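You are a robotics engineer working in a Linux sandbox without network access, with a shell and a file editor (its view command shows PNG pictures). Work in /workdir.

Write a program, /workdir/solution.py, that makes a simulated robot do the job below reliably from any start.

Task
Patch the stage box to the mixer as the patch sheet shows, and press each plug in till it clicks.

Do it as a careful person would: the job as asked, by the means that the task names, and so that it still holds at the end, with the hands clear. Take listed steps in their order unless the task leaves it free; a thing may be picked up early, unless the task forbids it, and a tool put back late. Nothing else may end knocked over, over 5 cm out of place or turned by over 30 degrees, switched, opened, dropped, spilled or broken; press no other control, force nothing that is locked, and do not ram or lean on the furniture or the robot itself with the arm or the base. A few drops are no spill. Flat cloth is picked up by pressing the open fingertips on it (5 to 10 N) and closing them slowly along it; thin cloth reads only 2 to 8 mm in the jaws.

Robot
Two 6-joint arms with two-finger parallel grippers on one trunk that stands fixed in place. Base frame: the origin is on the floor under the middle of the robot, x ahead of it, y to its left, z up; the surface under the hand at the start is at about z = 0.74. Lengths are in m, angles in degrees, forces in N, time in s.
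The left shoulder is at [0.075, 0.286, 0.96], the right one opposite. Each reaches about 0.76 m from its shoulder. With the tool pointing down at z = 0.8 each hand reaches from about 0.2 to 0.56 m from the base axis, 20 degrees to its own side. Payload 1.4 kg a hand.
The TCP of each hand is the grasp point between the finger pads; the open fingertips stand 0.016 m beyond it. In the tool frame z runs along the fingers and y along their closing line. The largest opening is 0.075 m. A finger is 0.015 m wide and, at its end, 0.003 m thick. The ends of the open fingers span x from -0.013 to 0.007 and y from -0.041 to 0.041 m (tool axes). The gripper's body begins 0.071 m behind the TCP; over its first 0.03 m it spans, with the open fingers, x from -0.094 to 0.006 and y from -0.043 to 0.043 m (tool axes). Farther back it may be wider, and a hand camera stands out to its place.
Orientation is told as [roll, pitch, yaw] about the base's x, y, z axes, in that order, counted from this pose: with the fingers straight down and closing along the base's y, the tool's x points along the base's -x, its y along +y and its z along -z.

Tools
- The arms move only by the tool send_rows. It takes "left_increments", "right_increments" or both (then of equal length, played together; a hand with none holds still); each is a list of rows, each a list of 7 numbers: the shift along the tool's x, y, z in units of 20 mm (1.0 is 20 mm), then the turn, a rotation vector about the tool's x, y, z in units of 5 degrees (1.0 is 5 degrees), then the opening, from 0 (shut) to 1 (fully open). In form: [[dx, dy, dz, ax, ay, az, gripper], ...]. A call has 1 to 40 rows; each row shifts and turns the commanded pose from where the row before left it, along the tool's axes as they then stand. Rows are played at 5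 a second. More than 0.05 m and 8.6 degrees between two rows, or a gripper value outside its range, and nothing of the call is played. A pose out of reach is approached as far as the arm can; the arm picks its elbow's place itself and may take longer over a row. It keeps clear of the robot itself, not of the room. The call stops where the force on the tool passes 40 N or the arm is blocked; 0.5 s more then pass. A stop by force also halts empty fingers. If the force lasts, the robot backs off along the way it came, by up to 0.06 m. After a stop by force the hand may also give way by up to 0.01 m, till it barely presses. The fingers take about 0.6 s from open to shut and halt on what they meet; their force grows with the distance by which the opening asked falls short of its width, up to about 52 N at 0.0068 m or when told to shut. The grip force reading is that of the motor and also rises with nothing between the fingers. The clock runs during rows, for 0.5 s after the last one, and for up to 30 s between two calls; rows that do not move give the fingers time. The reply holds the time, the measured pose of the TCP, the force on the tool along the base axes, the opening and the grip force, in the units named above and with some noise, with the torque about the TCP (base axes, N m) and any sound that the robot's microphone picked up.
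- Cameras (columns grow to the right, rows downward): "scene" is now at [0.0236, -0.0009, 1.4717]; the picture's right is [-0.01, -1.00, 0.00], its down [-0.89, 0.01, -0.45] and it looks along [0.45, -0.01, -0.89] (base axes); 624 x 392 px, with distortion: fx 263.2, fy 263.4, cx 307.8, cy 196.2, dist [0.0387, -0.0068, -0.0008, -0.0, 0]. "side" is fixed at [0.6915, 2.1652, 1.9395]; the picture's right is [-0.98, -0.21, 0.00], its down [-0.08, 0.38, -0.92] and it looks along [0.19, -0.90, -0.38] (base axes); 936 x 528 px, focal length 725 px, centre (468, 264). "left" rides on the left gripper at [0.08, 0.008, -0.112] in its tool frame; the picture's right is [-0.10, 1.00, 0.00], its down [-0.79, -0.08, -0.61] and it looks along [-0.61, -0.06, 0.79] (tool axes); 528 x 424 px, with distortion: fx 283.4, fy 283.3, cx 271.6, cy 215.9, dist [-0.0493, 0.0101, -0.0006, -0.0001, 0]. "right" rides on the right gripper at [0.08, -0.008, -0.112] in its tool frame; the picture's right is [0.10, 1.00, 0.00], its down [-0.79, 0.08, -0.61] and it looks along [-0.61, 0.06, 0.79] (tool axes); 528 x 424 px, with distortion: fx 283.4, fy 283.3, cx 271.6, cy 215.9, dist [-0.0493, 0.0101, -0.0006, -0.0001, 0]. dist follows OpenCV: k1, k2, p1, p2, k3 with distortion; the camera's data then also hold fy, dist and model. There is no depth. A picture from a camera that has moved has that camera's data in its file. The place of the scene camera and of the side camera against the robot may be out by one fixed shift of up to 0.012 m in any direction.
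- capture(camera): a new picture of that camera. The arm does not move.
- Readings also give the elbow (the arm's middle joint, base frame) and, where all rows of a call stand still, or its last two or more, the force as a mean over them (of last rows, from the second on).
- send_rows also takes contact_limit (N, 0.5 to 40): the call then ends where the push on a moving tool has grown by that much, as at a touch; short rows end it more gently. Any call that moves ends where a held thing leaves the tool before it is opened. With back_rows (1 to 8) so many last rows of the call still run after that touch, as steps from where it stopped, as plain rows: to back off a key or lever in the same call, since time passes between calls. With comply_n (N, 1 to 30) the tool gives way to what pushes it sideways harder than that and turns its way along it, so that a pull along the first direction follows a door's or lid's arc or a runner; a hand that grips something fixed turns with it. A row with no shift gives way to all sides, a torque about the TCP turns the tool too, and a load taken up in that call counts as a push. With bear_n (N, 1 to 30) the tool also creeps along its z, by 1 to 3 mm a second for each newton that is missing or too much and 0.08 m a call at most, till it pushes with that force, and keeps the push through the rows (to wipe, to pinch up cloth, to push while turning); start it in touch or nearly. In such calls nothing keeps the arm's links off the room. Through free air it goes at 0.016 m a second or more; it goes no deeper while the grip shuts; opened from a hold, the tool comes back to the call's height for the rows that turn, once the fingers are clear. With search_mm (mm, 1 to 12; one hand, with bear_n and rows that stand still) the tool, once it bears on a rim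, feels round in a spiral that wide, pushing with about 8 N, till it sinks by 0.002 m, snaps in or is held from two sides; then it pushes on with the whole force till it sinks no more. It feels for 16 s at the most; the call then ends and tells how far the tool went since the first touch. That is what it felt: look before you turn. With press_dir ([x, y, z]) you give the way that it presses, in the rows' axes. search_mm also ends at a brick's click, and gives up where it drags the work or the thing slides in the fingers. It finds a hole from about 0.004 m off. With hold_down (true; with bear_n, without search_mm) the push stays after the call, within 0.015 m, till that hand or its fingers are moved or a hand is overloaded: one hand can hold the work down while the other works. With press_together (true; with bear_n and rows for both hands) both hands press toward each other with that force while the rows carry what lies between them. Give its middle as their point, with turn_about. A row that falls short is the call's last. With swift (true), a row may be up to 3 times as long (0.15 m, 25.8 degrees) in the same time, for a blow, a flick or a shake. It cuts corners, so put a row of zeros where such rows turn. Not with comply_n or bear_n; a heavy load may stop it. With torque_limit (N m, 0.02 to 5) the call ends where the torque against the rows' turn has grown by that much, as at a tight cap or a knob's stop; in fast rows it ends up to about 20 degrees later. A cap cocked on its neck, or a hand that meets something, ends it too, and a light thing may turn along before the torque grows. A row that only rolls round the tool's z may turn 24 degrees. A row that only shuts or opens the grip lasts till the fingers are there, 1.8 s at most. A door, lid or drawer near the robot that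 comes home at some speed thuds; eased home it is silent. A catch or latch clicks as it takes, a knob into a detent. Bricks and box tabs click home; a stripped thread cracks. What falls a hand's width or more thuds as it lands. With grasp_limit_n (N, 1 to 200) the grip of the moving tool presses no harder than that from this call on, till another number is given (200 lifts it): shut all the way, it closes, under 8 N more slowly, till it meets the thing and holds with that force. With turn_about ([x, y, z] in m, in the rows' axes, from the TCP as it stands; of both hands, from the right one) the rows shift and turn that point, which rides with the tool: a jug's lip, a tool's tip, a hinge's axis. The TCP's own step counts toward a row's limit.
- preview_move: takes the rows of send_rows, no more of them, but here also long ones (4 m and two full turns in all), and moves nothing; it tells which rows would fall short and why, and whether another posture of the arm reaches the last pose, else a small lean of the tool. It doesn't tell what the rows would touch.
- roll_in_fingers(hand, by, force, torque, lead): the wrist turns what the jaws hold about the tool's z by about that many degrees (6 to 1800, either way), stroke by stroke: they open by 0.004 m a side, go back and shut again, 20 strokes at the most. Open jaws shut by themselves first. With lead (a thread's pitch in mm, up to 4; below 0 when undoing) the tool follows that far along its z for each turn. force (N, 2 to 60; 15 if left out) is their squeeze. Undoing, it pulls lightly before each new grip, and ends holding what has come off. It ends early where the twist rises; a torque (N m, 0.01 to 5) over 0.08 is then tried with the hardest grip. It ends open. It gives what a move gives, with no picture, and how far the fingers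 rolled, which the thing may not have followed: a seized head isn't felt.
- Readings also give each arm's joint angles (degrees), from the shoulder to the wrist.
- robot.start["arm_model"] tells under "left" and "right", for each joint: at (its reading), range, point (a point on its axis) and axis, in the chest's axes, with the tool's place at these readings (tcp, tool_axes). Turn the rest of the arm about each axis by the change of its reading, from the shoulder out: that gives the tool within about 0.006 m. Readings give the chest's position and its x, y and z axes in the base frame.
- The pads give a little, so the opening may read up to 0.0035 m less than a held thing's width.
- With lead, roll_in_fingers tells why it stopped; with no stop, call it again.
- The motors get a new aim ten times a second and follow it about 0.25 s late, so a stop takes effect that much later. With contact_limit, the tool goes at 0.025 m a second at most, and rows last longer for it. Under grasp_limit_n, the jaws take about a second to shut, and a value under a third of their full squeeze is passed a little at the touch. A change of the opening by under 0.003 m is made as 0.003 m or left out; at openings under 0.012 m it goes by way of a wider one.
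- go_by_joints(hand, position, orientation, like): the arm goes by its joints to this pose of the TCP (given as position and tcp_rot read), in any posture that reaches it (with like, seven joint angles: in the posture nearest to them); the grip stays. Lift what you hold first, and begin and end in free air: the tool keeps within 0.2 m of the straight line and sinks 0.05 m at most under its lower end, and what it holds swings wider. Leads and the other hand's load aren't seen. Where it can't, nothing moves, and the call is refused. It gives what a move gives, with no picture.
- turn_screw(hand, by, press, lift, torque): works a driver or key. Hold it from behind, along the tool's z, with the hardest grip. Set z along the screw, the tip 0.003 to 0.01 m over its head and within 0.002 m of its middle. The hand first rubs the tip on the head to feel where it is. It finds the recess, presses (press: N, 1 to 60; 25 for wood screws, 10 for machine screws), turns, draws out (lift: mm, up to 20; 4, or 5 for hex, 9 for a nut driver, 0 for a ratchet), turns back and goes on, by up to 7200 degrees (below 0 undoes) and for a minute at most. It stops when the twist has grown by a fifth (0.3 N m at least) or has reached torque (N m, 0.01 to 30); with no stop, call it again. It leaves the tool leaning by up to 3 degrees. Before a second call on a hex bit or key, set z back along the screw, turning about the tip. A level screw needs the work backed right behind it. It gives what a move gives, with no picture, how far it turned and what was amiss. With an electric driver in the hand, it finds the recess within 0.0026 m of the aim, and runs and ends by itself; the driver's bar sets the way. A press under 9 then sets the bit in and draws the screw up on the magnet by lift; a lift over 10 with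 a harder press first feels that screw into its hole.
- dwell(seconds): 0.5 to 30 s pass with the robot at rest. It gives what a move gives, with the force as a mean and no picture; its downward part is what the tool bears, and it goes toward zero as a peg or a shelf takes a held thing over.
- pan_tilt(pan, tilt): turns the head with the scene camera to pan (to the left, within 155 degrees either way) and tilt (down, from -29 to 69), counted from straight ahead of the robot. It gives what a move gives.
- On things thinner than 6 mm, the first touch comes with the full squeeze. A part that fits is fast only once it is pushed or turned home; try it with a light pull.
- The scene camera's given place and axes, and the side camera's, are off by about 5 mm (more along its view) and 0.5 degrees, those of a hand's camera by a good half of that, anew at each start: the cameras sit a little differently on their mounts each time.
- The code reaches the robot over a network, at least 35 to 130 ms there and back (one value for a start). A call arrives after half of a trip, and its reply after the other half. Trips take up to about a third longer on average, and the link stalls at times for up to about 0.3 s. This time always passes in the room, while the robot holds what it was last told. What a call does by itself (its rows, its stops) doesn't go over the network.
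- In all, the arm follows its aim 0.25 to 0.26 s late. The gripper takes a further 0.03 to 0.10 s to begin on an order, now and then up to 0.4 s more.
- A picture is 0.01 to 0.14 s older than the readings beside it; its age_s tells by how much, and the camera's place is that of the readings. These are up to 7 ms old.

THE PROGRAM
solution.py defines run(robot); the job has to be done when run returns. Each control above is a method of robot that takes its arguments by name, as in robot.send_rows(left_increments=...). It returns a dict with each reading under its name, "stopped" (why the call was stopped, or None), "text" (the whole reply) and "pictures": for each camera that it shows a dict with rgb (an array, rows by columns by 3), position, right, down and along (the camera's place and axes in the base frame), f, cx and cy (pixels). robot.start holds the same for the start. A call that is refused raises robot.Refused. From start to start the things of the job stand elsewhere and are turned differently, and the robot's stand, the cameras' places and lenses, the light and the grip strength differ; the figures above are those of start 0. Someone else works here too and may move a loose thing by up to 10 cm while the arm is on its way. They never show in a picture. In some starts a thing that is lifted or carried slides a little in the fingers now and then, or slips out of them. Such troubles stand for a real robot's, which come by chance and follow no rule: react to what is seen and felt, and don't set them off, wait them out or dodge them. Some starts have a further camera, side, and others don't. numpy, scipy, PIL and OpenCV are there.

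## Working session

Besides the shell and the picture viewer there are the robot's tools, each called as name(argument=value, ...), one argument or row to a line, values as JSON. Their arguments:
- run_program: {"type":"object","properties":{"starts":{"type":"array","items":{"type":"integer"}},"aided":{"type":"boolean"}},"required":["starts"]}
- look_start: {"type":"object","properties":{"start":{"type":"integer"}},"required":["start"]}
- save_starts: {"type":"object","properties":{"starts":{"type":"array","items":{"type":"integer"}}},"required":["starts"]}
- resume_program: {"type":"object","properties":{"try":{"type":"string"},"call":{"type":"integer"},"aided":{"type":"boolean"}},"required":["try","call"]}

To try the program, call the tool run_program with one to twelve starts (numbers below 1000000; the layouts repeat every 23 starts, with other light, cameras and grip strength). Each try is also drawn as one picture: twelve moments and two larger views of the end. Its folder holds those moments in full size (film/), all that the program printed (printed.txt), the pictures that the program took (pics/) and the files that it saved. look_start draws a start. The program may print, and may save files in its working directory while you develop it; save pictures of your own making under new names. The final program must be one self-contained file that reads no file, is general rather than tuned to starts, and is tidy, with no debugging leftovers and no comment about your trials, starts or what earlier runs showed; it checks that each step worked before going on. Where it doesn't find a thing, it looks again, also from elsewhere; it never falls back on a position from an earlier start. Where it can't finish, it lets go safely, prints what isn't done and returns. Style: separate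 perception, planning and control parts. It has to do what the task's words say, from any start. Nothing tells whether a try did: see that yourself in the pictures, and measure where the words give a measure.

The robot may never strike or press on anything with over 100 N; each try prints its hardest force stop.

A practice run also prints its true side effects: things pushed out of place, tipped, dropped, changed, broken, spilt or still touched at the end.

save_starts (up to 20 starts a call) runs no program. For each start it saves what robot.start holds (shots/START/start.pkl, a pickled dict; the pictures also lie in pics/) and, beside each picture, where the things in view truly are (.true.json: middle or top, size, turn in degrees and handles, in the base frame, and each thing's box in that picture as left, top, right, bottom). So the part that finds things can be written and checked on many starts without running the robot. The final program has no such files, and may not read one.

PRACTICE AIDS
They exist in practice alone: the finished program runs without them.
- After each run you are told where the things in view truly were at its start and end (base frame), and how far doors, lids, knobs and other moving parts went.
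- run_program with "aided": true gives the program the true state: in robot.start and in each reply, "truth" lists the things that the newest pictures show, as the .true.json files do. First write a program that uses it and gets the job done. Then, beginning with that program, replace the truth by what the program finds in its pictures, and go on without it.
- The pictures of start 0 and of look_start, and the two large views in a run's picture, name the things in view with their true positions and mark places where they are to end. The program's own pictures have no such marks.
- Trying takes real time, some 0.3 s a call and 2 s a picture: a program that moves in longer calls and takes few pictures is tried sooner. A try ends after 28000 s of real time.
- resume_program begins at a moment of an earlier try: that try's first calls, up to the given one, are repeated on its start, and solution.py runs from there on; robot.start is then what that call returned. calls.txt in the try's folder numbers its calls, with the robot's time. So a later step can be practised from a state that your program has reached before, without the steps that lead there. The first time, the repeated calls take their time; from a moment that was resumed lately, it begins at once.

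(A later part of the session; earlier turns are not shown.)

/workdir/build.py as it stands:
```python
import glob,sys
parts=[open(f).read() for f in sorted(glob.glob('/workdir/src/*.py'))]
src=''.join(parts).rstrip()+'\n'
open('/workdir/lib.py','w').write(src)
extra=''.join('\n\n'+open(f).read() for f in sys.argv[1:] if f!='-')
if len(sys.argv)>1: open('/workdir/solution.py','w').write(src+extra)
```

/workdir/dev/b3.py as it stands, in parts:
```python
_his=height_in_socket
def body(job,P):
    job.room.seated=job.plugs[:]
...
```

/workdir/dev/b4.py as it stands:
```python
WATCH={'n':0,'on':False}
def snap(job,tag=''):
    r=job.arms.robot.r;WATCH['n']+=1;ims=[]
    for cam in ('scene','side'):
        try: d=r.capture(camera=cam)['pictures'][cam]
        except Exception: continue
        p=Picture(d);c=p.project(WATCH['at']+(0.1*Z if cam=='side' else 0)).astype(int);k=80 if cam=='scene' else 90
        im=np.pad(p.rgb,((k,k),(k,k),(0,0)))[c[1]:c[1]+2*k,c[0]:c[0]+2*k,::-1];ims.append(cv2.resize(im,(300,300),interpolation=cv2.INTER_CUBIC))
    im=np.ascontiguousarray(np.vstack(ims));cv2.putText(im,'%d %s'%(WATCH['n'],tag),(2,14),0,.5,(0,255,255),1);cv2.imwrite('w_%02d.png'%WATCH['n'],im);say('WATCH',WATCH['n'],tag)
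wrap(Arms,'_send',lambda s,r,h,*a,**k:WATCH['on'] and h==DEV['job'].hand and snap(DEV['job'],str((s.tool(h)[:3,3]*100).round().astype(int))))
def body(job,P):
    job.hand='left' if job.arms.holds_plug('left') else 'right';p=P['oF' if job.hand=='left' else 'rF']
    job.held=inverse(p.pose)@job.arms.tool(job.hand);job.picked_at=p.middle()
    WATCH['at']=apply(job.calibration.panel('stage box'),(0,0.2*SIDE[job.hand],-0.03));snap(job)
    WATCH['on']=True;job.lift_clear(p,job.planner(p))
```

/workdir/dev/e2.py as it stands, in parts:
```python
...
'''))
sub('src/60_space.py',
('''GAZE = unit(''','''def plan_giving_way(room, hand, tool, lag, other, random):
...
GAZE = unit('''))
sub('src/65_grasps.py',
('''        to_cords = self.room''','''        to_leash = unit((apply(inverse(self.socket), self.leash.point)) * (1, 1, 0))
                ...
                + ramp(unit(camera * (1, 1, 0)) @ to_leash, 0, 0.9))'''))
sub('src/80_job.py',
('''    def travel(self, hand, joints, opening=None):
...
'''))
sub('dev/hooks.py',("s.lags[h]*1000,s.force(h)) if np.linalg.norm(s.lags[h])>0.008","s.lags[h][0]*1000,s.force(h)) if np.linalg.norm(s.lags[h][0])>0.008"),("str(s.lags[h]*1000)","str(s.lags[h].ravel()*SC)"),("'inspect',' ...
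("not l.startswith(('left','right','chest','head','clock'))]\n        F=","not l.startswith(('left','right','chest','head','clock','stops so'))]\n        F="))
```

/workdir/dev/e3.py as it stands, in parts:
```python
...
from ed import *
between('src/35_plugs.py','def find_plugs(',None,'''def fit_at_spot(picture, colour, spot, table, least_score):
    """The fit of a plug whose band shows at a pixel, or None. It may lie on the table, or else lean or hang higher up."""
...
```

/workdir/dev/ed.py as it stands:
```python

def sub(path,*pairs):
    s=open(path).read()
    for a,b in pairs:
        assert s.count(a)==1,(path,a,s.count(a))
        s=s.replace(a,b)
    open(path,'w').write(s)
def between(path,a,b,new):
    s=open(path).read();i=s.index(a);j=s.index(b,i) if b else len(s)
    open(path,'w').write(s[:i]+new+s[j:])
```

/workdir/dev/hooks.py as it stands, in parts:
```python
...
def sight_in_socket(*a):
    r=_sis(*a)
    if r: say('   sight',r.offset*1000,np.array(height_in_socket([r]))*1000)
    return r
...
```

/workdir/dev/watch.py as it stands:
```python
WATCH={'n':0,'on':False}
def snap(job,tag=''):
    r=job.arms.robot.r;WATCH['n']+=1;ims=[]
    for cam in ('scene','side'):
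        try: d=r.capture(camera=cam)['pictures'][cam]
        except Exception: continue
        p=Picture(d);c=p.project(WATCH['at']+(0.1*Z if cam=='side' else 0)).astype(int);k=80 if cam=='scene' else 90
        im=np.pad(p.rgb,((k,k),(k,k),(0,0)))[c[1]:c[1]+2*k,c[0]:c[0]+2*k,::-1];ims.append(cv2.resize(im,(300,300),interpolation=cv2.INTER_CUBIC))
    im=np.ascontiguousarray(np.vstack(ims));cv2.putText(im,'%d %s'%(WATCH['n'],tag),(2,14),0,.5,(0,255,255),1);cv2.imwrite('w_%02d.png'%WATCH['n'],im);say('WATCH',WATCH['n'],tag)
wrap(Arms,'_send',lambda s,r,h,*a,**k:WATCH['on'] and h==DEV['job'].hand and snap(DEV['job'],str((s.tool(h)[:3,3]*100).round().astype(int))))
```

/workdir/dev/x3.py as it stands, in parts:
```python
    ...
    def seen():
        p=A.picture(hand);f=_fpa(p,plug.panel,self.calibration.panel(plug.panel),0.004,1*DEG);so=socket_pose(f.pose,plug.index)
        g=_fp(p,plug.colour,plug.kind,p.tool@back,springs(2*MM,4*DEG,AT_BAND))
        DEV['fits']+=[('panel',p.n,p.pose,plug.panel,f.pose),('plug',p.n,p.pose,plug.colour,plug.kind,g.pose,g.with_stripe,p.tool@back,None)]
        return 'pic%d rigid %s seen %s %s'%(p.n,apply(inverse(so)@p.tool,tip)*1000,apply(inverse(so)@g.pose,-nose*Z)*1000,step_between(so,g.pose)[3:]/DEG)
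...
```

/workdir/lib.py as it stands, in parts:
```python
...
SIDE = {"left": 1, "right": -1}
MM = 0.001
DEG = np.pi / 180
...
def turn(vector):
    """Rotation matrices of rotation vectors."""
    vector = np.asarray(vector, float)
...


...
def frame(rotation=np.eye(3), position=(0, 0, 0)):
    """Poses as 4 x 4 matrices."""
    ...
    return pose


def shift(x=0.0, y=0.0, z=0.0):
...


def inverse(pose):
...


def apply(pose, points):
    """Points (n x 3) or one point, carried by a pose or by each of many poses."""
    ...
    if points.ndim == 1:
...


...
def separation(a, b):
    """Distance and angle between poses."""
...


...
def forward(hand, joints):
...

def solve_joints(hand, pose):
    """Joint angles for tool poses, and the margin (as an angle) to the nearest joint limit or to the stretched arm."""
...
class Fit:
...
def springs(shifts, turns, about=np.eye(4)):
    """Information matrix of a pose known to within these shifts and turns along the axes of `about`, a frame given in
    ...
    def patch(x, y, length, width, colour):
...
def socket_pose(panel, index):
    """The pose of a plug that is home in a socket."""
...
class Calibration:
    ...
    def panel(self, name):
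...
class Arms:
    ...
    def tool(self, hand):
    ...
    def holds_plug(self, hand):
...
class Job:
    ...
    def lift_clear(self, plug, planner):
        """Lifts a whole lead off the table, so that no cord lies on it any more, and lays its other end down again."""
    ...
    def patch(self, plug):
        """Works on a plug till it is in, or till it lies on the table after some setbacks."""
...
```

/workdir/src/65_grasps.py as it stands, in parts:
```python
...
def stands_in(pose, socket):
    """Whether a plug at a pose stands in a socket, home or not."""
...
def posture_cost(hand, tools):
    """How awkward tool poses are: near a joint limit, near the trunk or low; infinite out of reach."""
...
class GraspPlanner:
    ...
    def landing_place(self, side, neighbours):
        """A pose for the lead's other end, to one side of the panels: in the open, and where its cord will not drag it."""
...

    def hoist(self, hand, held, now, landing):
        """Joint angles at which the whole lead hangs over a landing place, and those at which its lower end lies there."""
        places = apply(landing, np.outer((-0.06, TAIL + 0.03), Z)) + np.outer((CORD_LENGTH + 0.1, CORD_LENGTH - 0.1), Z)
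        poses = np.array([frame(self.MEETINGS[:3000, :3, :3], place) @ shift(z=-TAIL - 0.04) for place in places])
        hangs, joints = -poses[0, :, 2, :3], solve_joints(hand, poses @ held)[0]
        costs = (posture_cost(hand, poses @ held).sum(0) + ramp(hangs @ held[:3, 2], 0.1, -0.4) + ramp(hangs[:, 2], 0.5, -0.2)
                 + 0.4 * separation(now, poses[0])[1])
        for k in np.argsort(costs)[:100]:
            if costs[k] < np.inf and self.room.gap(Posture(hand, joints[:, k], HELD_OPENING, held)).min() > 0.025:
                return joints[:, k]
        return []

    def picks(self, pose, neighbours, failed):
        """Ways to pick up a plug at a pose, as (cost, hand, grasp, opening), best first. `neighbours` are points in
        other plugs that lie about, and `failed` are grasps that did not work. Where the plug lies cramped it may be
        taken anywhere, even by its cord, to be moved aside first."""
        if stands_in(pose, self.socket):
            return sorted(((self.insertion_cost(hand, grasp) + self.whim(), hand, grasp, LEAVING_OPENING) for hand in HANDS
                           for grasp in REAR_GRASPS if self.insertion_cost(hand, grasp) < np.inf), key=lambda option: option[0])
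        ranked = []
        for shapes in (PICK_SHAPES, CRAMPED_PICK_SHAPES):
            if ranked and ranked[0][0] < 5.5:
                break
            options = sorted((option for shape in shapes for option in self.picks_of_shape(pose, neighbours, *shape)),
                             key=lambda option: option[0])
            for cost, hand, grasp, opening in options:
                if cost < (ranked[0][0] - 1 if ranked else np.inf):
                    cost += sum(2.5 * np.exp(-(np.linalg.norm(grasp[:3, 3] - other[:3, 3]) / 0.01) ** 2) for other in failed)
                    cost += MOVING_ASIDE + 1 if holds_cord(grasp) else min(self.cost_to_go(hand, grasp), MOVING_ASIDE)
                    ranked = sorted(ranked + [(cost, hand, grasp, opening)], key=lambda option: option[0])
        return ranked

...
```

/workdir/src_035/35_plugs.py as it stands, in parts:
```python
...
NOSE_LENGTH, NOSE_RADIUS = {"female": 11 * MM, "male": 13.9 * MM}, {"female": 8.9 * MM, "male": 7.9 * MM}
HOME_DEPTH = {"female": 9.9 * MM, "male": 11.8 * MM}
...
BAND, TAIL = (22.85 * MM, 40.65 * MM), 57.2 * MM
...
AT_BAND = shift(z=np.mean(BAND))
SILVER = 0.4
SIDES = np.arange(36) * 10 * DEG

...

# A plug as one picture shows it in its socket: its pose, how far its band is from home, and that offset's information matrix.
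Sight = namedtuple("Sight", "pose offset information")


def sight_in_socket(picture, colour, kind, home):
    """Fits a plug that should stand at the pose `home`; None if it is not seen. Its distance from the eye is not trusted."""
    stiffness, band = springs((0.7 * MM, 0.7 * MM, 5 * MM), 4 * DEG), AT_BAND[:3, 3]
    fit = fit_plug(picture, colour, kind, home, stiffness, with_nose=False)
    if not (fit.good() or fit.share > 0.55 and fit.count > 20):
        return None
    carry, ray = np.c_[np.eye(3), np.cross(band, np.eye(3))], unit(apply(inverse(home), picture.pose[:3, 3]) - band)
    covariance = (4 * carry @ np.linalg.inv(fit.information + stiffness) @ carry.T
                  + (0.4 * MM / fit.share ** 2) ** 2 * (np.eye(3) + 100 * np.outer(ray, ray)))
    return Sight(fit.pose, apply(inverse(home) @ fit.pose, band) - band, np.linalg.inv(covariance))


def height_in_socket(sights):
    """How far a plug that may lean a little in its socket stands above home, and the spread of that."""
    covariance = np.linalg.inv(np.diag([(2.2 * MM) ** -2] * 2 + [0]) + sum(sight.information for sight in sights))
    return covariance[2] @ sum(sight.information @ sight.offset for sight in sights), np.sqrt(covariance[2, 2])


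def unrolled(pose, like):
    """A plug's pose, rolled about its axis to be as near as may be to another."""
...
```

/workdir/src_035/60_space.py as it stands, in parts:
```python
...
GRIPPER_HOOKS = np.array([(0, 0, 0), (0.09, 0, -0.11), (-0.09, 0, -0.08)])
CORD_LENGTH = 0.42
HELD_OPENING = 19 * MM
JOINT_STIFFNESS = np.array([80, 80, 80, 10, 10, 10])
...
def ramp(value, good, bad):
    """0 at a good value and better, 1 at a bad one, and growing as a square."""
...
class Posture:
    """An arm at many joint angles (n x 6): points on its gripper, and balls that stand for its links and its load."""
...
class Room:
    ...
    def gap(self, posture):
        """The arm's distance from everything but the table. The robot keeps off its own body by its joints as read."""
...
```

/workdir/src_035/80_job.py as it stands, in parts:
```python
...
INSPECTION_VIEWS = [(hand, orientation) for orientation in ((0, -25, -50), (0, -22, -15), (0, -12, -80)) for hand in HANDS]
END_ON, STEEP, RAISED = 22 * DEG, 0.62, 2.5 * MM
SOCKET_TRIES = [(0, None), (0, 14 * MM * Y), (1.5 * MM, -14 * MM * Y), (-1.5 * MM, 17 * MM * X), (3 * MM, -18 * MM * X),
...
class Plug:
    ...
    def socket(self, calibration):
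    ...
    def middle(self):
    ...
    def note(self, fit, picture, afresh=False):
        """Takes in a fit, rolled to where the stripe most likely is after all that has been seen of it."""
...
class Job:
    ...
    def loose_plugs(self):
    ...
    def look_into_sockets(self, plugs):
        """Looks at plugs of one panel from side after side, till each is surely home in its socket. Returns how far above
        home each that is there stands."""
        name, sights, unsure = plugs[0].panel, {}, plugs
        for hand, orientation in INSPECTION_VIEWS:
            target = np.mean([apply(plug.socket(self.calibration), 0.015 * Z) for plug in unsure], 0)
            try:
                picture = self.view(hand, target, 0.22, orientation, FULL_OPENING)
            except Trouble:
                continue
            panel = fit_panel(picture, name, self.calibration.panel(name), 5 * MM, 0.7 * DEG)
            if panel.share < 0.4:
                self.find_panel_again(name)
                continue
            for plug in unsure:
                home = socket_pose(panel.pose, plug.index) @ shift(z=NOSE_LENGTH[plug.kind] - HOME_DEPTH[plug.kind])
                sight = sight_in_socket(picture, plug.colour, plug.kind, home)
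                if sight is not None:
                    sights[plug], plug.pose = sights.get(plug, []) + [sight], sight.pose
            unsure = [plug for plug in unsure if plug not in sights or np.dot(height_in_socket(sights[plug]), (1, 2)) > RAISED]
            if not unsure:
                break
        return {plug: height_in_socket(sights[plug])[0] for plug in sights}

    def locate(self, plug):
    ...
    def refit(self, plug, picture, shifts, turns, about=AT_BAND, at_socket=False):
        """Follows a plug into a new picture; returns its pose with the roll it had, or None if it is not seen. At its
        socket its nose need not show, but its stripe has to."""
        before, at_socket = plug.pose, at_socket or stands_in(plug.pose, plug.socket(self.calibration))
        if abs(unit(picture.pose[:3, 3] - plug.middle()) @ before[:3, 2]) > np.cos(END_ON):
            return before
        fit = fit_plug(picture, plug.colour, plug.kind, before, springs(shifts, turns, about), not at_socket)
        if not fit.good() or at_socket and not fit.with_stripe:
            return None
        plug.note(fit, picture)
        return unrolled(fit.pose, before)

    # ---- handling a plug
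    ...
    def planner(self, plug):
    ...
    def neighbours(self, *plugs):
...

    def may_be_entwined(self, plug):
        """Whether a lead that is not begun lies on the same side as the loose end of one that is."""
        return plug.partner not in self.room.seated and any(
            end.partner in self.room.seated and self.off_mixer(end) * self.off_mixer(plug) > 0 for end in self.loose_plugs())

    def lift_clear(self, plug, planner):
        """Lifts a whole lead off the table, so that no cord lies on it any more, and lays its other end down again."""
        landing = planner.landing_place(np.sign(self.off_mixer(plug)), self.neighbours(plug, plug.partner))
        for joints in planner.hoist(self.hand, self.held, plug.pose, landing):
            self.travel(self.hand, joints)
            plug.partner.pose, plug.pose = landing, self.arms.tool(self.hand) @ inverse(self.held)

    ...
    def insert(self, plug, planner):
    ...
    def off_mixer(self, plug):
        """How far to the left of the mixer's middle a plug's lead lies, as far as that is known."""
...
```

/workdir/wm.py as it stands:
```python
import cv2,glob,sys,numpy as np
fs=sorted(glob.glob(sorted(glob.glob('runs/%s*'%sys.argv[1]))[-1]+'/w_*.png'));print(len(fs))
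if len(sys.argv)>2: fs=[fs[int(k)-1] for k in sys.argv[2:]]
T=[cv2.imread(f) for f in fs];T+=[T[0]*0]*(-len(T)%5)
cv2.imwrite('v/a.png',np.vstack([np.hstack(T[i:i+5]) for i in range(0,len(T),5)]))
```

```bash
cd /workdir && cat > e1.py <<'EOF'
import sys;sys.path.insert(0,'dev')
from ed import *
sub('src/35_plugs.py',
('''# A plug as one picture shows it in its socket: its pose, how far its band is from home, and that offset's information matrix.
Sight = namedtuple("Sight", "pose offset information")''',
'''# A plug as one picture shows it in its socket: how far its band is from home, and that offset's information matrix.
Sight = namedtuple("Sight", "offset information")'''),
('return Sight(fit.pose, apply','return Sight(apply'),
('''def height_in_socket(sights):
    """How far a plug that may lean a little in its socket stands above home, and the spread of that."""
    covariance = np.linalg.inv(np.diag([(2.2 * MM) ** -2] * 2 + [0]) + sum(sight.information for sight in sights))
    return covariance[2] @ sum(sight.information @ sight.offset for sight in sights), np.sqrt(covariance[2, 2])
''','''def stance_in_socket(sights):
    """The pose, counted from home, of a plug that may be raised and lean a little; and the spread of its height."""
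    covariance = np.linalg.inv(np.diag([(2.2 * MM) ** -2] * 2 + [0]) + sum(sight.information for sight in sights))
    offset = covariance @ sum(sight.information @ sight.offset for sight in sights)
    return frame(turn(np.cross(Z, offset) / np.mean(BAND)), offset * Z), np.sqrt(covariance[2, 2])


def surely_home(sights):
    stance, spread = stance_in_socket(sights)
    return stance[2, 3] + 2 * spread < RAISED
'''),
('SILVER = 0.4\n','SILVER, RAISED = 0.4, 2.5 * MM\n'),
('''def sight_in_socket(picture, colour, kind, home):
    """Fits a plug that should stand at the pose `home`; None if it is not seen. Its distance from the eye is not trusted."""
    stiffness, band = springs((0.7 * MM, 0.7 * MM, 5 * MM), 4 * DEG), AT_BAND[:3, 3]
''','''def home_pose(socket, kind):
    return socket @ shift(z=NOSE_LENGTH[kind] - HOME_DEPTH[kind])


def sight_in_socket(picture, colour, kind, socket):
    """Fits a plug that should be home in a socket; None if it is not seen. Its distance from the eye is not trusted."""
    home, stiffness, band = home_pose(socket, kind), springs((0.7 * MM, 0.7 * MM, 5 * MM), 4 * DEG), AT_BAND[:3, 3]
'''))
sub('src/80_job.py',
('END_ON, STEEP, RAISED = 22 * DEG, 0.62, 2.5 * MM','END_ON, STEEP = 22 * DEG, 0.62'),
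('''                home = socket_pose(panel.pose, plug.index) @ shift(z=NOSE_LENGTH[plug.kind] - HOME_DEPTH[plug.kind])
                sight = sight_in_socket(picture, plug.colour, plug.kind, home)
                if sight is not None:
                    sights[plug], plug.pose = sights.get(plug, []) + [sight], sight.pose
            unsure = [plug for plug in unsure if plug not in sights or np.dot(height_in_socket(sights[plug]), (1, 2)) > RAISED]
            if not unsure:
                break
        return {plug: height_in_socket(sights[plug])[0] for plug in sights}
''','''                sight = sight_in_socket(picture, plug.colour, plug.kind, socket_pose(panel.pose, plug.index))
                if sight is not None:
                    sights.setdefault(plug, []).append(sight)
                    plug.pose = home_pose(plug.socket(self.calibration), plug.kind) @ stance_in_socket(sights[plug])[0]
            unsure = [plug for plug in unsure if plug not in sights or not surely_home(sights[plug])]
            if not unsure:
                break
        return {plug: stance_in_socket(sights[plug])[0][2, 3] for plug in sights}
'''),
('''        socket its nose need not show, but its stripe has to."""
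        before, at_socket = plug.pose, at_socket or stands_in(plug.pose, plug.socket(self.calibration))
''','''        socket its nose need not show, but its stripe has to while it is put in. Once in, the key keeps it from rolling."""
        before, keyed = plug.pose, stands_in(plug.pose, plug.socket(self.calibration)) and not at_socket
'''),
('springs(shifts, turns, about), not at_socket)','springs(shifts, turns, about), not (at_socket or keyed))'),
('''        plug.note(fit, picture)
        return unrolled(fit.pose, before)
''','''        if keyed:
            plug.pose = unrolled(fit.pose, before)
        else:
            plug.note(fit, picture)
        return unrolled(fit.pose, before)
'''),
('''        landing = planner.landing_place(np.sign(self.off_mixer(plug)), self.neighbours(plug, plug.partner))
''','''        cords = [np.linspace(end.middle(), end.partner.middle(), 12) for end in self.begun_ends()]
        landing = planner.landing_place(np.sign(self.off_mixer(plug)), np.vstack([self.neighbours(plug, plug.partner), *cords]))
'''),
('''    def may_be_entwined(self, plug):
        """Whether a lead that is not begun lies on the same side as the loose end of one that is."""
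        return plug.partner not in self.room.seated and any(
            end.partner in self.room.seated and self.off_mixer(end) * self.off_mixer(plug) > 0 for end in self.loose_plugs())
''','''    def begun_ends(self):
        return [end for end in self.loose_plugs() if end.partner in self.room.seated and end.pose is not None]

    def may_be_entwined(self, plug):
        """Whether a lead that is not begun lies on the same side as the loose end of one that is."""
        return plug.partner not in self.room.seated and any(self.off_mixer(end) * self.off_mixer(plug) > 0 for end in self.begun_ends())
'''))
between('src/65_grasps.py','    def hoist(self','    def picks(self','''    def hanging_places(self, hand, held, now, places):
        """Joint angles at which the held plug's cord hangs down from each of some places; none if they are out of reach."""
        poses = np.array([frame(self.MEETINGS[:3000, :3, :3], place) @ shift(z=-TAIL - CORD_BEND) for place in places])
        hangs, joints = -poses[0, :, 2, :3], solve_joints(hand, poses @ held)[0]
        costs = (posture_cost(hand, poses @ held).sum(0) + ramp(hangs @ held[:3, 2], 0.1, -0.4) + ramp(hangs[:, 2], 0.5, -0.2)
                 + 0.4 * separation(now, poses[0])[1])
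        for k in np.argsort(costs)[:100]:
            if costs[k] < 4 and self.room.gap(Posture(hand, joints[:, k], HELD_OPENING, held)).min() > 0.025:
                return list(joints[:, k])
        return []

    def hoist(self, hand, held, now, landing):
        """Joint angles at which the whole lead hangs high beyond a landing place, touches down and has its end lying there."""
        for height in (0.66, 0.62, 0.57, 0.52):
            for top in self.hanging_places(hand, held, now, [apply(landing, -0.1 * Z) + height * Z]):
                places = apply(landing, np.outer((-0.02, TAIL + 0.03), Z)) + np.outer((CORD_LENGTH, CORD_LENGTH - 0.12), Z)
                return [top] + self.hanging_places(hand, held, forward(hand, top) @ inverse(held), places)
        return []

''')
sub('src/60_space.py',('CORD_LENGTH = 0.42\n','CORD_LENGTH, CORD_BEND = 0.42, 0.1\n'))
sub('dev/hooks.py',("np.array(height_in_socket([r]))*1000","stance_in_socket([r])[0][2,3]*1000,stance_in_socket([r])[1]*1000"))
sub('dev/b3.py',("_his=height_in_socket\n",""))
EOF
python3 e1.py && python3 build.py && grep -h -B3 "lift_clear" runs/035_*/log.txt | grep -E "study_grasp|lift_clear" | head -60; grep -h "hoist" runs/035_*/log.txt | head -40; cat t60.py
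```

```text
 study_grasp left N7 b102 f12 w18.5
 > lift_clear orange female plug call377 t459 cpu46
 study_grasp left N8 b102 f-1 w18.2
 > lift_clear yellow female plug call600 t713 cpu63
 study_grasp right N9 b114 f1 w18.2
 > lift_clear red female plug call725 t856 cpu73
 study_grasp left N8 b102 f-1 w18.3
 > lift_clear orange female plug call320 t413 cpu43
 study_grasp left N7 b114 f-0 w18.1
 > lift_clear yellow female plug call523 t652 cpu57
 study_grasp right N9 b125 f0 w18.1
 > lift_clear red female plug call635 t785 cpu65
 study_grasp left N8 b114 f10 w18.4
 > lift_clear orange female plug call340 t437 cpu41
 study_grasp left N1 b90 f27 w18.4
 > lift_clear yellow female plug call627 t786 cpu65
 study_grasp right N7 b125 f0 w18.1
 > lift_clear red female plug call762 t947 cpu76
 study_grasp left N8 b114 f31 w18.1
 > lift_clear yellow female plug call1022 t1250 cpu97
 study_grasp left N9 b115 f0 w18.1
 > lift_clear orange female plug call288 t377 cpu40
 study_grasp left R36 b100 f180 w18.1
 > lift_clear yellow female plug call518 t654 cpu60
 study_grasp right N8 b102 f17 w18.5
 > lift_clear red female plug call696 t870 cpu69
 study_grasp left R39 b45 f-0 w18.1
 > lift_clear orange female plug call306 t396 cpu49
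 study_grasp left N8 b114 f0 w18.2
 > lift_clear yellow female plug call515 t635 cpu67
 study_grasp right N8 b102 f-14 w18.5
 > lift_clear red female plug call638 t772 cpu75
 study_grasp left N8 b114 f-1 w18.0
 > lift_clear orange female plug call276 t343 cpu41
 study_grasp left N8 b115 f-1 w18.0
 > lift_clear yellow female plug call479 t573 cpu57
 study_grasp right N8 b114 f1 w18.2
 > lift_clear red female plug call650 t757 cpu66
 study_grasp left N0 b89 f-15 w18.7
 > lift_clear orange female plug call299 t381 cpu40
 study_grasp left N8 b113 f0 w18.1
 > lift_clear yellow female plug call599 t723 cpu60
 study_grasp right N6 b125 f0 w18.1
 > lift_clear red female plug call718 t859 cpu69
 study_grasp left N7 b102 f-1 w18.4
 > lift_clear orange female plug call318 t390 cpu42
 study_grasp left N9 b114 f-1 w18.0
 > lift_clear yellow female plug call555 t672 cpu59
 study_grasp right N6 b125 f1 w18.0
 > lift_clear red female plug call679 t816 cpu67
 study_grasp left N7 b114 f0 w18.0
 > lift_clear orange female plug call371 t474 cpu41
 study_grasp left N7 b113 f0 w18.0
 > lift_clear yellow female plug call600 t748 cpu58
 study_grasp right R36 b85 f1 w18.3
 > lift_clear red female plug call711 t876 cpu64
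 study_grasp left N7 b102 f-15 w18.6
 > lift_clear yellow female plug call607 t741 cpu68
 study_grasp right N6 b125 f1 w18.2
 > lift_clear red female plug call735 t884 cpu77
  hoist [array([ 398.,  297., 1312.]), array([ 410.,  150., 1112.])] land [442.5 141.9 749.8]
  hoist [array([ 332.,  208., 1302.]), array([ 359.,   63., 1102.])] land [420.8 171.3 749.8]
  hoist [array([ 384., -489., 1313.]), array([ 388., -341., 1113.])] land [ 456.2 -367.3  749.8]
  hoist [array([ 446.,  207., 1290.]), array([ 455.,   60., 1090.])] land [533.  161.6 751.1]
  hoist [array([ 357.,  333., 1292.]), array([ 409.,  196., 1092.])] land [449.9 190.4 751.1]
  hoist [array([ 450., -483., 1292.]), array([ 457., -336., 1092.])] land [ 536.5 -362.9  751.1]
  hoist [array([ 427.,  254., 1288.]), array([ 434.,  107., 1088.])] land [478.   93.1 751. ]
  hoist [array([ 410.,  306., 1294.]), array([ 431.,  160., 1094.])] land [457.3 138.1 751. ]
  hoist [array([ 356., -515., 1299.]), array([ 374., -369., 1099.])] land [ 455.1 -416.2  751. ]
  hoist [array([ 383.,  284., 1297.]), array([ 404.,  138., 1097.])] land [457.3 138.3 751.1]
  hoist [array([ 387.,  355., 1308.]), array([ 419.,  212., 1108.])] land [477.2 232.  751.8]
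  hoist [array([ 379.,  374., 1297.]), array([ 437.,  239., 1097.])] land [457.5 262.7 751.8]
  hoist [array([ 403., -282., 1295.]), array([ 437., -139., 1095.])] land [ 486.7 -263.6  751.8]
  hoist [array([ 417.,  354., 1273.]), array([ 429.,  207., 1073.])] land [416.1 325.  751.5]
  hoist [array([ 331.,  462., 1304.]), array([ 346.,  316., 1104.])] land [415.5 340.  751.5]
  hoist [array([ 374., -351., 1300.]), array([ 378., -204., 1100.])] land [ 429.5 -199.3  751.5]
  hoist [array([ 400.,  317., 1289.]), array([ 408.,  170., 1089.])] land [466.2 168.6 749.1]
  hoist [array([ 329.,  220., 1302.]), array([ 371.,   79., 1102.])] land [425.9 187.5 749.1]
  hoist [array([ 377., -356., 1288.]), array([ 401., -211., 1088.])] land [ 451.4 -342.2  749.1]
  hoist [array([ 427.,  377., 1292.]), array([ 438.,  230., 1092.])] land [477.6 211.7 749.8]
  hoist [array([ 343.,  380., 1307.]), array([ 381.,  238., 1107.])] land [437.9 258.2 749.8]
  hoist [array([ 365., -410., 1305.]), array([ 388., -265., 1105.])] land [ 454.6 -282.2  749.8]
  hoist [array([ 394.,  388., 1291.]), array([ 409.,  241., 1091.])] land [463.4 240.1 750.6]
  hoist [array([ 353.,  304., 1303.]), array([ 385.,  160., 1103.])] land [444.5 268.4 750.8]
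  hoist [array([ 375., -307., 1309.]), array([ 393., -161., 1109.])] land [ 460.6 -270.9  750.8]
  hoist [array([ 398.,  286., 1293.]), array([ 412.,  140., 1093.])] land [469.3 137.9 751.7]
  hoist [array([ 343.,  298., 1304.]), array([ 389.,  159., 1104.])] land [428.4 155.5 751.7]
  hoist [array([ 235., -473., 1302.]), array([ 312., -347., 1102.])] land [ 307.7 -359.4  751.7]
  hoist [array([ 346.,  186., 1291.]), array([ 404.,   51., 1091.])] land [463.6 143.1 752.1]
  hoist [array([ 364., -506., 1301.]), array([ 406., -365., 1101.])] land [ 476.8 -410.4  752.1]
  hoist [array([ 427.,  323., 1304.]), array([ 456.,  179., 1104.])] land [473.4 157.4 750.1]
  hoist [array([ 360.,  315., 1291.]), array([ 414.,  178., 1091.])] land [452.1 172.3 750.1]
  hoist [array([ 378., -487., 1300.]), array([ 414., -344., 1100.])] land [ 462.8 -351.5  750.1]
  hoist [array([ 410.,  182., 1290.]), array([ 404.,   35., 1090.])] land [489.2 135.8 750.6]
  hoist [array([ 380.,  331., 1291.]), array([ 398.,  185., 1091.])] land [452.4 184.5 750.6]
  hoist [array([ 372., -499., 1296.]), array([ 395., -354., 1096.])] land [ 438.1 -371.1  750.6]
"""offline dry run of the planner: order, grasps, routes"""
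from t18 import *
from multiprocessing import Pool
def arch(room,T):
    pts=apply(T,np.array([(0,0,0),(.09,0,-.11),(-.09,0,-.08)]))
    return max([0]+[(CORD_LENGTH-.02-sum(np.linalg.norm(pts-apply(e.socket(room.calibration),TAIL*Z),axis=1) for e in (p,p.partner))).max()/2 for p in room.seated if p.partner in room.seated])
def one(s):
    A=[]
    TT,cal,room=scene(s);J=Job.__new__(Job);J.calibration,J.room,J.plugs=cal,room,[]
    for col in SH:
        ends=[Plug(col,k,SOCKET_NAMES[PANEL_OF[k]][SH[col][i]]) for i,k in enumerate(KINDS)];ends[0].partner,ends[1].partner=ends[::-1];J.plugs+=ends
        for e in ends:
            if str(e) not in TT or str(e.partner) not in TT: return '%d missing'%s
            c,o=np.array(TT[str(e)]['centre']),np.array(TT[str(e.partner)]['centre']);d=(c-o)*np.sign(c[1]-o[1]);e.pose=lying_poses(c,np.arctan2(-d[0],d[1]))@shift(z=.009)
    txt='%2d x%.2f'%(s,cal.places[0][0]);t0=time.process_time()
    while J.loose_plugs():
        p=min(J.loose_plugs(),key=J.awkwardness);P=J.planner(p);ops=P.picks(p.pose,J.neighbours(p),[]);txt+=' | %s%s'%(p.colour[0],p.kind[0].upper())
        try:
            cost,h,g,op=ops[0];M=None;n=0;i=lambda v:(v*100).round().astype(int)
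            if J.may_be_entwined(p):
                l=P.landing_place(np.sign(J.off_mixer(p)),J.neighbours(p,p.partner));q=P.hoist(h,g,p.pose,l);p.partner.pose=l
                txt+='L%s'%i(apply(inverse(cal.panel('stage box'))@l,.03*Z)[:2])
                if len(q):
                    T=forward(h,q[0])@inverse(g);txt+='t%.1f r%.0f'%(T[2,2],separation(T,p.pose)[1]/DEG)
                    txt+=' v%d'%len(plan_route(room,h,solve_joints(h,shift(z=.06)@p.pose@g)[0],q[0],HELD_OPENING,Posture(OTHER[h],PARKING[OTHER[h]],.03),g,J.leash))
                else: txt+='NONE'
                P=J.planner(p)
            while P.insertion_cost(h,g)>=max(3.5,P.cost_to_go(h,g)+.5):
                g0=g;g,M=P.next_hand_over(h,g);h=OTHER[h];n+=1;A.append((max(arch(room,M@g0),arch(room,M@g)),P.meeting(OTHER[h],g0,g,M)[1],float(posture_cost(h,M@g)+posture_cost(OTHER[h],M@g0)),P.leash_cost(M[None])[0],drape_cost(P.hang(M[None]),g)[0]+drape_cost(P.hang(M[None]),g0)[0],M[2,3]))
            txt+=' %.1f H%d b%.0f'%(cost,n,np.arccos(-g[2,2])/DEG)
        except (Trouble,IndexError) as e: txt+=' !!'+str(e)[:12]
        room.seated.append(p)
        if p.partner not in room.seated: p.partner.pose=frame(position=J.leash.point-apply(p.partner.pose,TAIL*Z))@p.partner.pose
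    return txt+' %.0fs'%(time.process_time()-t0)+'\n     arch %s; last5 arch,cost,post,leash,drape,z %s'%((np.array(A)[:,0]*1000).round().astype(int),np.array(A)[-5:].mean(0).round(2))
if __name__=='__main__':
    for t in Pool(2).map(one,list(map(int,sys.argv[1:]))): print(t)
```

```bash
cd /workdir && python3 - <<'EOF'
import sys;sys.path.insert(0,'dev')
from ed import *
sub('t60.py',("J.neighbours(p,p.partner));q=P.hoist","np.vstack([J.neighbours(p,p.partner)]+[np.linspace(e.middle(),apply(e.partner.socket(cal),.02*Z),12) for e in J.begun_ends()]));q=P.hoist"),
("txt+='t%.1f r%.0f'%(T[2,2],separation(T,p.pose)[1]/DEG)","T2=forward(h,q[-1])@inverse(g);txt+=' n%d z%.2f t%.1f r%.0f,%.0f'%(len(q),T[2,3],T[2,2],separation(T,p.pose)[1]/DEG,separation(T,T2)[1]/DEG)"))
EOF
python3 t60.py 0 3 7 8 9 12 14 15 16 4| grep -oE "^ ?[0-9]+ x|[a-z]FL[^|]*" | tr '\n' ' ' | sed 's/ \([0-9]* x\)/\n\1/g'
```

```text
0 x oFL[-4 23] n3 z1.44 t-0.2 r107,23 v1 5.1 H1 b45  yFL[-6 28] n3 z1.43 t-0.1 r94,35 v1 5.1 H2 b45  rFL[ -6 -25] n3 z1.42 t-0.1 r134,54 v1 2.8 H1 b45  
3 x oFL[-6 25] n3 z1.43 t-0.1 r105,45 v1 2.6 H1 b45  yFL[-12  28] n3 z1.46 t-0.3 r128,70 v1 3.0 H1 b45  rFL[ -4 -25] n3 z1.44 t-0.2 r93,32 v1 3.9 H1 b45  
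7 x oFL[-8 25] n3 z1.41 t0.0 r88,22 v1 2.0 H1 b32  yFL[-12  26] n3 z1.43 t-0.2 r142,41 v1 5.4 H1 b19  rFL[ -8 -25] n3 z1.42 t-0.1 r116,54 v2 3.6 H1 b45  
8 x oFL[-2 25] n3 z1.42 t-0.1 r108,42 v1 3.2 H1 b45  yFL[-4 28] n3 z1.43 t-0.1 r132,54 v1 3.7 H1 b32  rFL[ -2 -25] n3 z1.43 t-0.1 r112,41 v1 3.9 H2 b32  
9 x oFL[-2 26] n3 z1.43 t-0.1 r115,45 v1 2.6 H1 b45  yFL[-8 31] n3 z1.42 t-0.1 r94,31 v1 2.2 H1 b32  rFL[ -2 -25] n3 z1.43 t-0.1 r98,32 v1 2.5 H1 b45 
12 x oFL[-2 25] n3 z1.41 t0.0 r88,22 v1 1.9 H1 b32  yFL[-6 29] n3 z1.43 t-0.1 r123,21 v1 4.7 H1 b19  rFL[ -6 -25] n3 z1.42 t-0.1 r128,54 v1 2.9 H1 b45 
14 x oFL[-8 25] n3 z1.42 t-0.1 r100,20 v1 2.3 H1 b32  yFL[-12  26] n3 z1.46 t-0.3 r152,70 v1 3.6 H1 b45  rFL[ -4 -26] n3 z1.43 t-0.1 r100,31 v1 3.6 H1 b45 
15 x oFL[-4 25] n3 z1.44 t-0.2 r108,22 v1 3.9 H1 b19  yFL[-6 28] n3 z1.44 t-0.2 r113,50 v1 2.4 H1 b32  rFL[ -4 -25] n3 z1.43 t-0.1 r115,51 v1 2.7 H1 b45 
16 x oFL[-2 25] n3 z1.43 t-0.1 r117,33 v1 4.1 H2 b45  yFL[-2 28] n3 z1.44 t-0.2 r137,50 v1 3.2 H1 b32  rFL[ -2 -23] n3 z1.43 t-0.1 r90,30 v1 5.4 H2 b45  
4 x oFL[-2 25] n3 z1.41 t0.0 r98,41 v1 2.9 H1 b45  yFL[-6 29] n3 z1.43 t-0.1 r121,0 v1 2.3 H1 b32  rFL[ -6 -25] n3 z1.44 t-0.2 r124,48 v1 4.0 H2 b45  
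```

```bash
cd /workdir && grep -n "lift_clear" -B4 runs/035_start104/log.txt | head -8; grep -n "lift_clear red" -B4 runs/035_start100/log.txt | head; python3 mkresume.py 035_start104 53 dev/b4.py; ls -la solution.py
```

```text
193- pic55 left fit orange female share 0.97 n87 sc2.7 fr0.26 st1 [ 1.5 -1.1  1.5  0.4  0.2  0.4] 
194- settle [-0.2  0.  -0.8  0.1  0.1 -0.1]
195- pic56 left fit orange female share 0.98 n60 sc2.1 fr0.16 st1 [ 0.5 -0.2 -1.  -0.7 -0.2  3.1] 
196- study_grasp left N8 b114 f10 w18.4
197: > lift_clear orange female plug call340 t437 cpu41
--
345- pic90 left fit yellow female share 0.98 n88 sc4.0 fr0.23 st1 [ 0.3  1.1  0.4  0.1 -0.2 -0.5] 
346- settle [-0.6  0.  -2.5  0.1  0.1  0.1]
384- pic105 right fit red female share 0.97 n83 sc3.4 fr0.30 st1 [-0.   0.3  0.8 -0.3  0.6  0.5] 
385- settle [-0.2 -0.2 -0.3  0.  -0.1 -0.4]
386- pic106 right fit red female share 0.99 n57 sc2.0 fr0.17 st1 [ 0.1  0.5 -0.2 -0.  -0.5  0. ] 
387- study_grasp right N9 b114 f1 w18.2
388: > lift_clear red female plug call725 t856 cpu73
-rw-r--r-- 1 agent agent 172851 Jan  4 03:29 solution.py
```

```bash
cd /workdir && cat dev/watch.py > dev/b4.py && cat >> dev/b4.py <<'EOF'
def body(job,P):
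    job.hand='left' if job.arms.holds_plug('left') else 'right';p=P['oF' if job.hand=='left' else 'rF']
    job.held=inverse(p.pose)@job.arms.tool(job.hand);job.picked_at=p.middle()
    WATCH['at']=apply(job.calibration.panel('stage box'),(0,0.2*SIDE[job.hand],-0.03));snap(job)
    WATCH['on']=True;job.lift_clear(p,job.planner(p));WATCH['on']=False
    job.patch(p);snap(job,'in')
EOF
python3 mkresume.py 035_start104 56 dev/b4.py
```

```text
(no output)
```

resume_program(
  try="035_start104",
  call=340,
)

```text
start 104: the program ran to its end; ended at 560 s after 140 calls; force stops 0; side effects: none; picture: runs/037_start104/film.png
truly, at the start (base frame, m): red lead middle [0.542, -0.479, 0.744]; red female plug middle [0.398, -0.475, 0.75], turned 93.0 degrees; red male plug middle [0.404, -0.525, 0.75], turned -60.0 degrees; blue lead middle [0.529, 0.032, 0.745]; blue female plug middle [0.374, 0.061, 0.75], turned 78.0 degrees; blue male plug middle [0.401, 0.017, 0.75], turned 66.0 degrees; yellow lead middle [0.407, 0.329, 0.744]; yellow female plug middle [0.27, 0.281, 0.75], turned 102.0 degrees; yellow male plug middle [0.293, 0.237, 0.75], turned -52.0 degrees; green lead middle [0.386, -0.356, 0.744]; green female plug middle [0.242, -0.374, 0.75], turned -69.0 degrees; green male plug middle [0.255, -0.422, 0.75], turned -60.0 degrees; orange lead middle [0.544, 0.083, 0.745]; orange female plug middle [0.433, 0.169, 0.75], turned -117.0 degrees; orange male plug middle [0.403, 0.134, 0.75], turned 68.0 degrees; six channel mixer middle [0.329, -0.159, 0.77], turned -85.0 degrees
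truly, at the end (base frame, m): red lead middle [0.542, -0.479, 0.744]; red female plug middle [0.398, -0.475, 0.75], turned 93.0 degrees; red male plug middle [0.404, -0.525, 0.75], turned -60.0 degrees; blue lead middle [0.596, -0.082, 0.793]; blue female plug middle [0.508, -0.094, 0.817], turned 1.0 degrees; blue male plug middle [0.592, 0.09, 0.75], turned -1.0 degrees; yellow lead middle [0.407, 0.329, 0.744]; yellow female plug middle [0.27, 0.281, 0.75], turned 102.0 degrees; yellow male plug middle [0.293, 0.237, 0.75], turned -52.0 degrees; green lead middle [0.482, -0.335, 0.786]; green female plug middle [0.508, -0.226, 0.817], turned 0.0 degrees; green male plug middle [0.288, -0.414, 0.75], turned 110.0 degrees; orange lead middle [0.581, -0.145, 0.819]; orange female plug middle [0.507, -0.27, 0.817], turned 0.0 degrees; orange male plug middle [0.515, 0.053, 0.75], turned -157.0 degrees; six channel mixer middle [0.329, -0.159, 0.77], turned -85.0 degrees
SEATED 3
```

```bash
cd /workdir && python3 wm.py 037; grep -E "hoist|WATCH|heard" runs/037_start104/log.txt | cut -c1-200 | tail -25 | tr '\n' ';'
```

```text
20
WATCH 1 ; hoist [array([ 405.,  350., 1439.]), array([ 420.,  261., 1239.]), array([ 426.,  154., 1119.])] land [477.9  93.3 751.1]; WATCH 2 [45 19 87]; WATCH 3 [48 20 92]; WATCH 4 [51 22 98]; WATCH 5 [ 53  23 103]; WATCH 6 [ 54  25 110]; WATCH 7 [ 54  27 115]; WATCH 8 [ 53  29 122]; WATCH 9 [ 51  31 128]; WATCH 10 [ 48  32 134]; WATCH 11 [ 45  34 139]; WATCH 12 [ 40  35 143]; WATCH 13 [ 42  33 138]; WATCH 14 [ 43  30 133]; WATCH 15 [ 43  28 127]; WATCH 16 [ 42  26 124]; WATCH 17 [ 44  22 120]; WATCH 18 [ 44  18 116]; WATCH 19 [ 43  15 112];   #85 right {} t544 F [-0.5  0.5 20.1] w 0.0186   ['heard: snap'];WATCH 20 in;
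```

```bash
cd /workdir && python3 wm.py 037 8 9 10 11 12 14 16 17 19 20
```

```text
20
```

View /workdir/v/a.png

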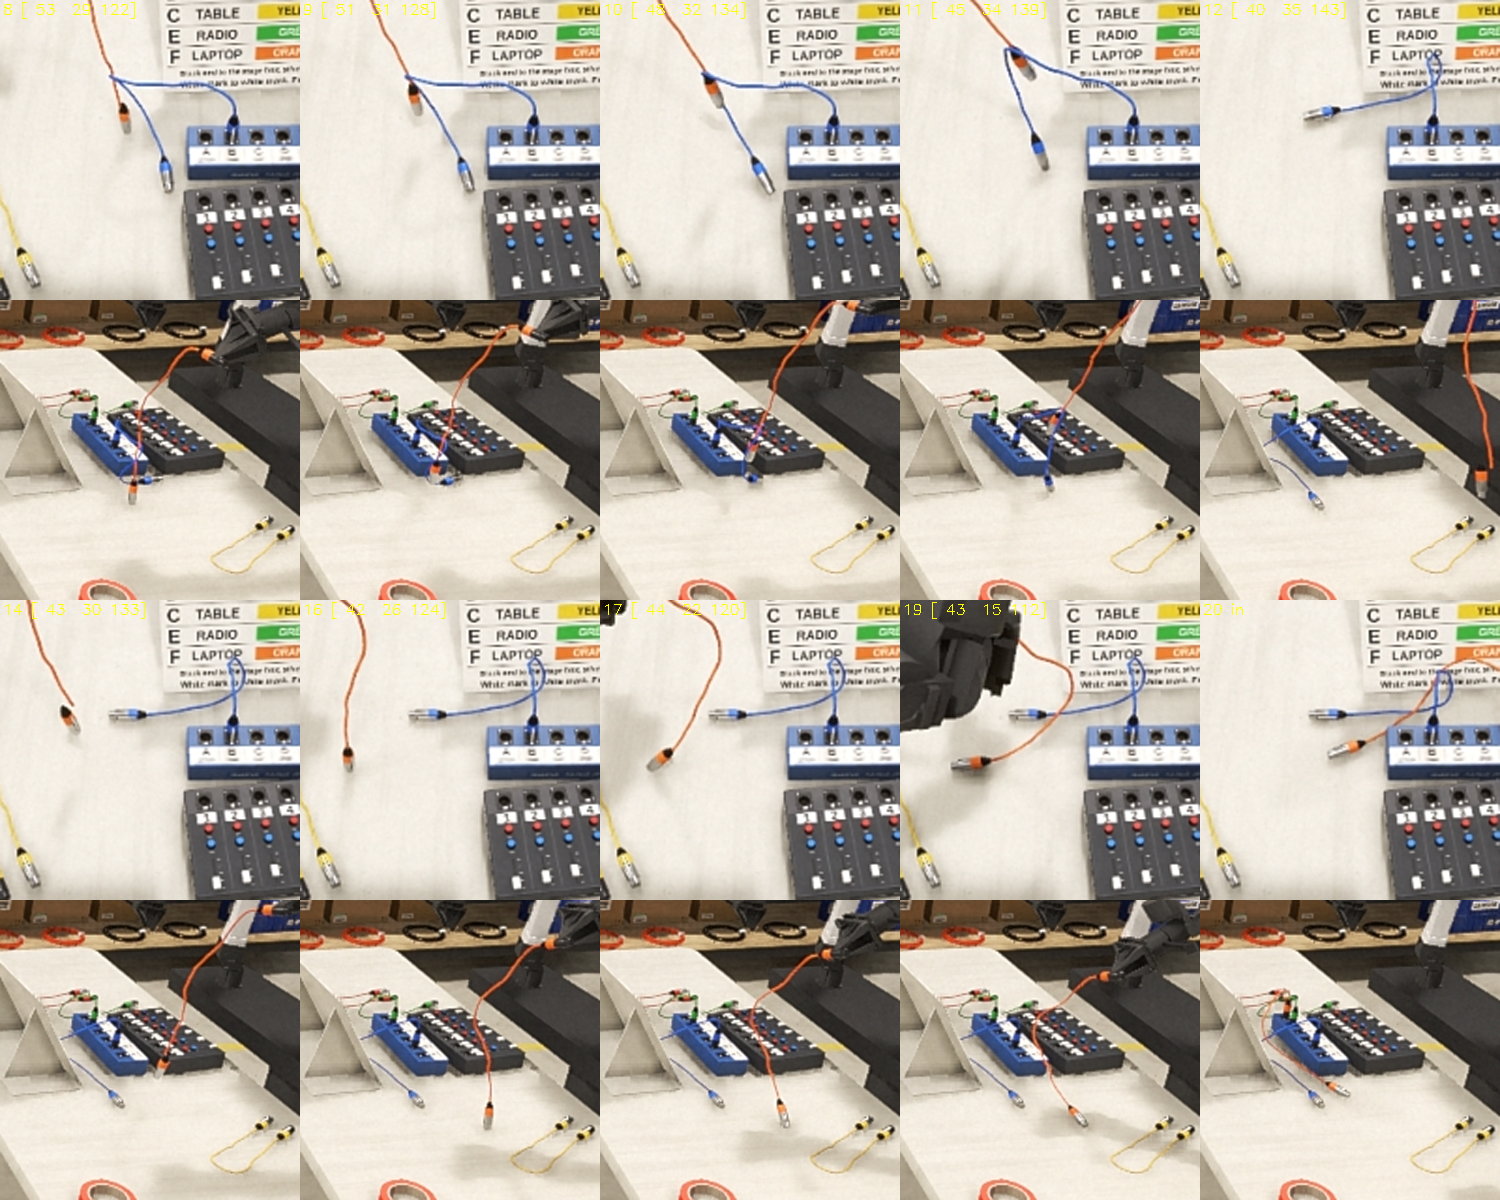

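```bash
cd /workdir && sed -i 's/for height in (0.66, 0.62, 0.57, 0.52):/for height in (0.7, 0.66, 0.6, 0.52):/' src/65_grasps.py && python3 build.py && python3 t60.py 8 14 | grep -oE "^ ?[0-9]+ x|[a-z]FL[^|]*" | tr '\n' ' ' | sed 's/ \([0-9]* x\)/\n\1/g'; python3 mkresume.py 035_start100 106 dev/b4.py
```

```text
8 x oFL[-2 25] n3 z1.46 t-0.1 r108,42 v1 3.2 H1 b45  yFL[-4 28] n3 z1.48 t-0.2 r132,67 v1 3.7 H1 b32  rFL[ -2 -25] n3 z1.47 t-0.1 r97,31 v1 3.9 H2 b32 
14 x oFL[-8 25] n3 z1.48 t-0.2 r115,27 v1 2.3 H1 b32  yFL[-12  26] n3 z1.50 t-0.3 r152,70 v1 3.6 H1 b45  rFL[ -4 -26] n3 z1.44 t0.1 r104,37 v1 3.6 H1 b45  
```

resume_program(
  try="035_start100",
  call=725,
)

```text
start 100: the program ran to its end; ended at 985 s after 154 calls; force stops 0; side effects: none; picture: runs/038_start100/film.png
truly, at the start (base frame, m): red lead middle [0.459, -0.421, 0.745]; red female plug middle [0.32, -0.449, 0.75], turned 93.0 degrees; red male plug middle [0.332, -0.497, 0.75], turned 120.0 degrees; blue lead middle [0.375, 0.161, 0.744]; blue female plug middle [0.233, 0.131, 0.75], turned -65.0 degrees; blue male plug middle [0.25, 0.084, 0.75], turned 97.0 degrees; yellow lead middle [0.469, 0.324, 0.746]; yellow female plug middle [0.333, 0.371, 0.75], turned -100.0 degrees; yellow male plug middle [0.323, 0.325, 0.75], turned -84.0 degrees; green lead middle [0.43, -0.351, 0.745]; green female plug middle [0.285, -0.336, 0.75], turned -90.0 degrees; green male plug middle [0.289, -0.386, 0.75], turned 95.0 degrees; orange lead middle [0.45, 0.276, 0.744]; orange female plug middle [0.307, 0.243, 0.75], turned -68.0 degrees; orange male plug middle [0.327, 0.199, 0.75], turned -65.0 degrees; six channel mixer middle [0.279, -0.116, 0.77], turned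 -94.0 degrees
truly, at the end (base frame, m): red lead middle [0.473, -0.159, 0.83]; red female plug middle [0.46, -0.011, 0.817], turned 0.0 degrees; red male plug middle [0.462, -0.379, 0.757], turned -167.0 degrees; blue lead middle [0.453, -0.008, 0.783]; blue female plug middle [0.459, -0.056, 0.817], turned 0.0 degrees; blue male plug middle [0.256, 0.041, 0.75], turned 76.0 degrees; yellow lead middle [0.503, -0.032, 0.785]; yellow female plug middle [0.459, -0.099, 0.817], turned 0.0 degrees; yellow male plug middle [0.454, 0.138, 0.75], turned 25.0 degrees; green lead middle [0.51, -0.297, 0.79]; green female plug middle [0.459, -0.188, 0.817], turned 0.0 degrees; green male plug middle [0.421, -0.477, 0.75], turned 156.0 degrees; orange lead middle [0.457, -0.174, 0.85]; orange female plug middle [0.458, -0.231, 0.817], turned 4.0 degrees; orange male plug middle [0.341, -0.186, 0.816], turned -4.0 degrees; six channel mixer middle [0.279, -0.116, 0.77], turned -94.0 degrees
SEATED 6
```

```bash
cd /workdir; grep -E "hoist|WATCH|heard" runs/038_start100/log.txt | cut -c1-200 | tail -28 | tr '\n' ';'; python3 wm.py 038 1 5 8 10 12 14 16 18 20 0
```

```text
WATCH 1 ; hoist [array([ 329., -567., 1488.]), array([ 341., -479., 1240.]), array([ 344., -372., 1120.])] land [ 456.2 -367.3  749.8]; WATCH 2 [ 36 -49  86]; WATCH 3 [ 39 -52  91]; WATCH 4 [ 42 -55  96]; WATCH 5 [ 44 -58 102]; WATCH 6 [ 44 -60 108]; WATCH 7 [ 44 -61 115]; WATCH 8 [ 44 -62 122]; WATCH 9 [ 42 -62 129]; WATCH 10 [ 40 -61 135]; WATCH 11 [ 37 -60 141]; WATCH 12 [ 34 -57 147]; WATCH 13 [ 33 -57 149]; WATCH 14 [ 35 -55 142]; WATCH 15 [ 36 -53 136]; WATCH 16 [ 35 -51 130]; WATCH 17 [ 34 -48 124]; WATCH 18 [ 35 -44 120]; WATCH 19 [ 35 -40 115]; WATCH 20 [ 35 -37 112];   #90 left {} t962 F [ 3.7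 -3.4 16.7] w 0.0182   ['heard: snap'];WATCH 21 in;21
```

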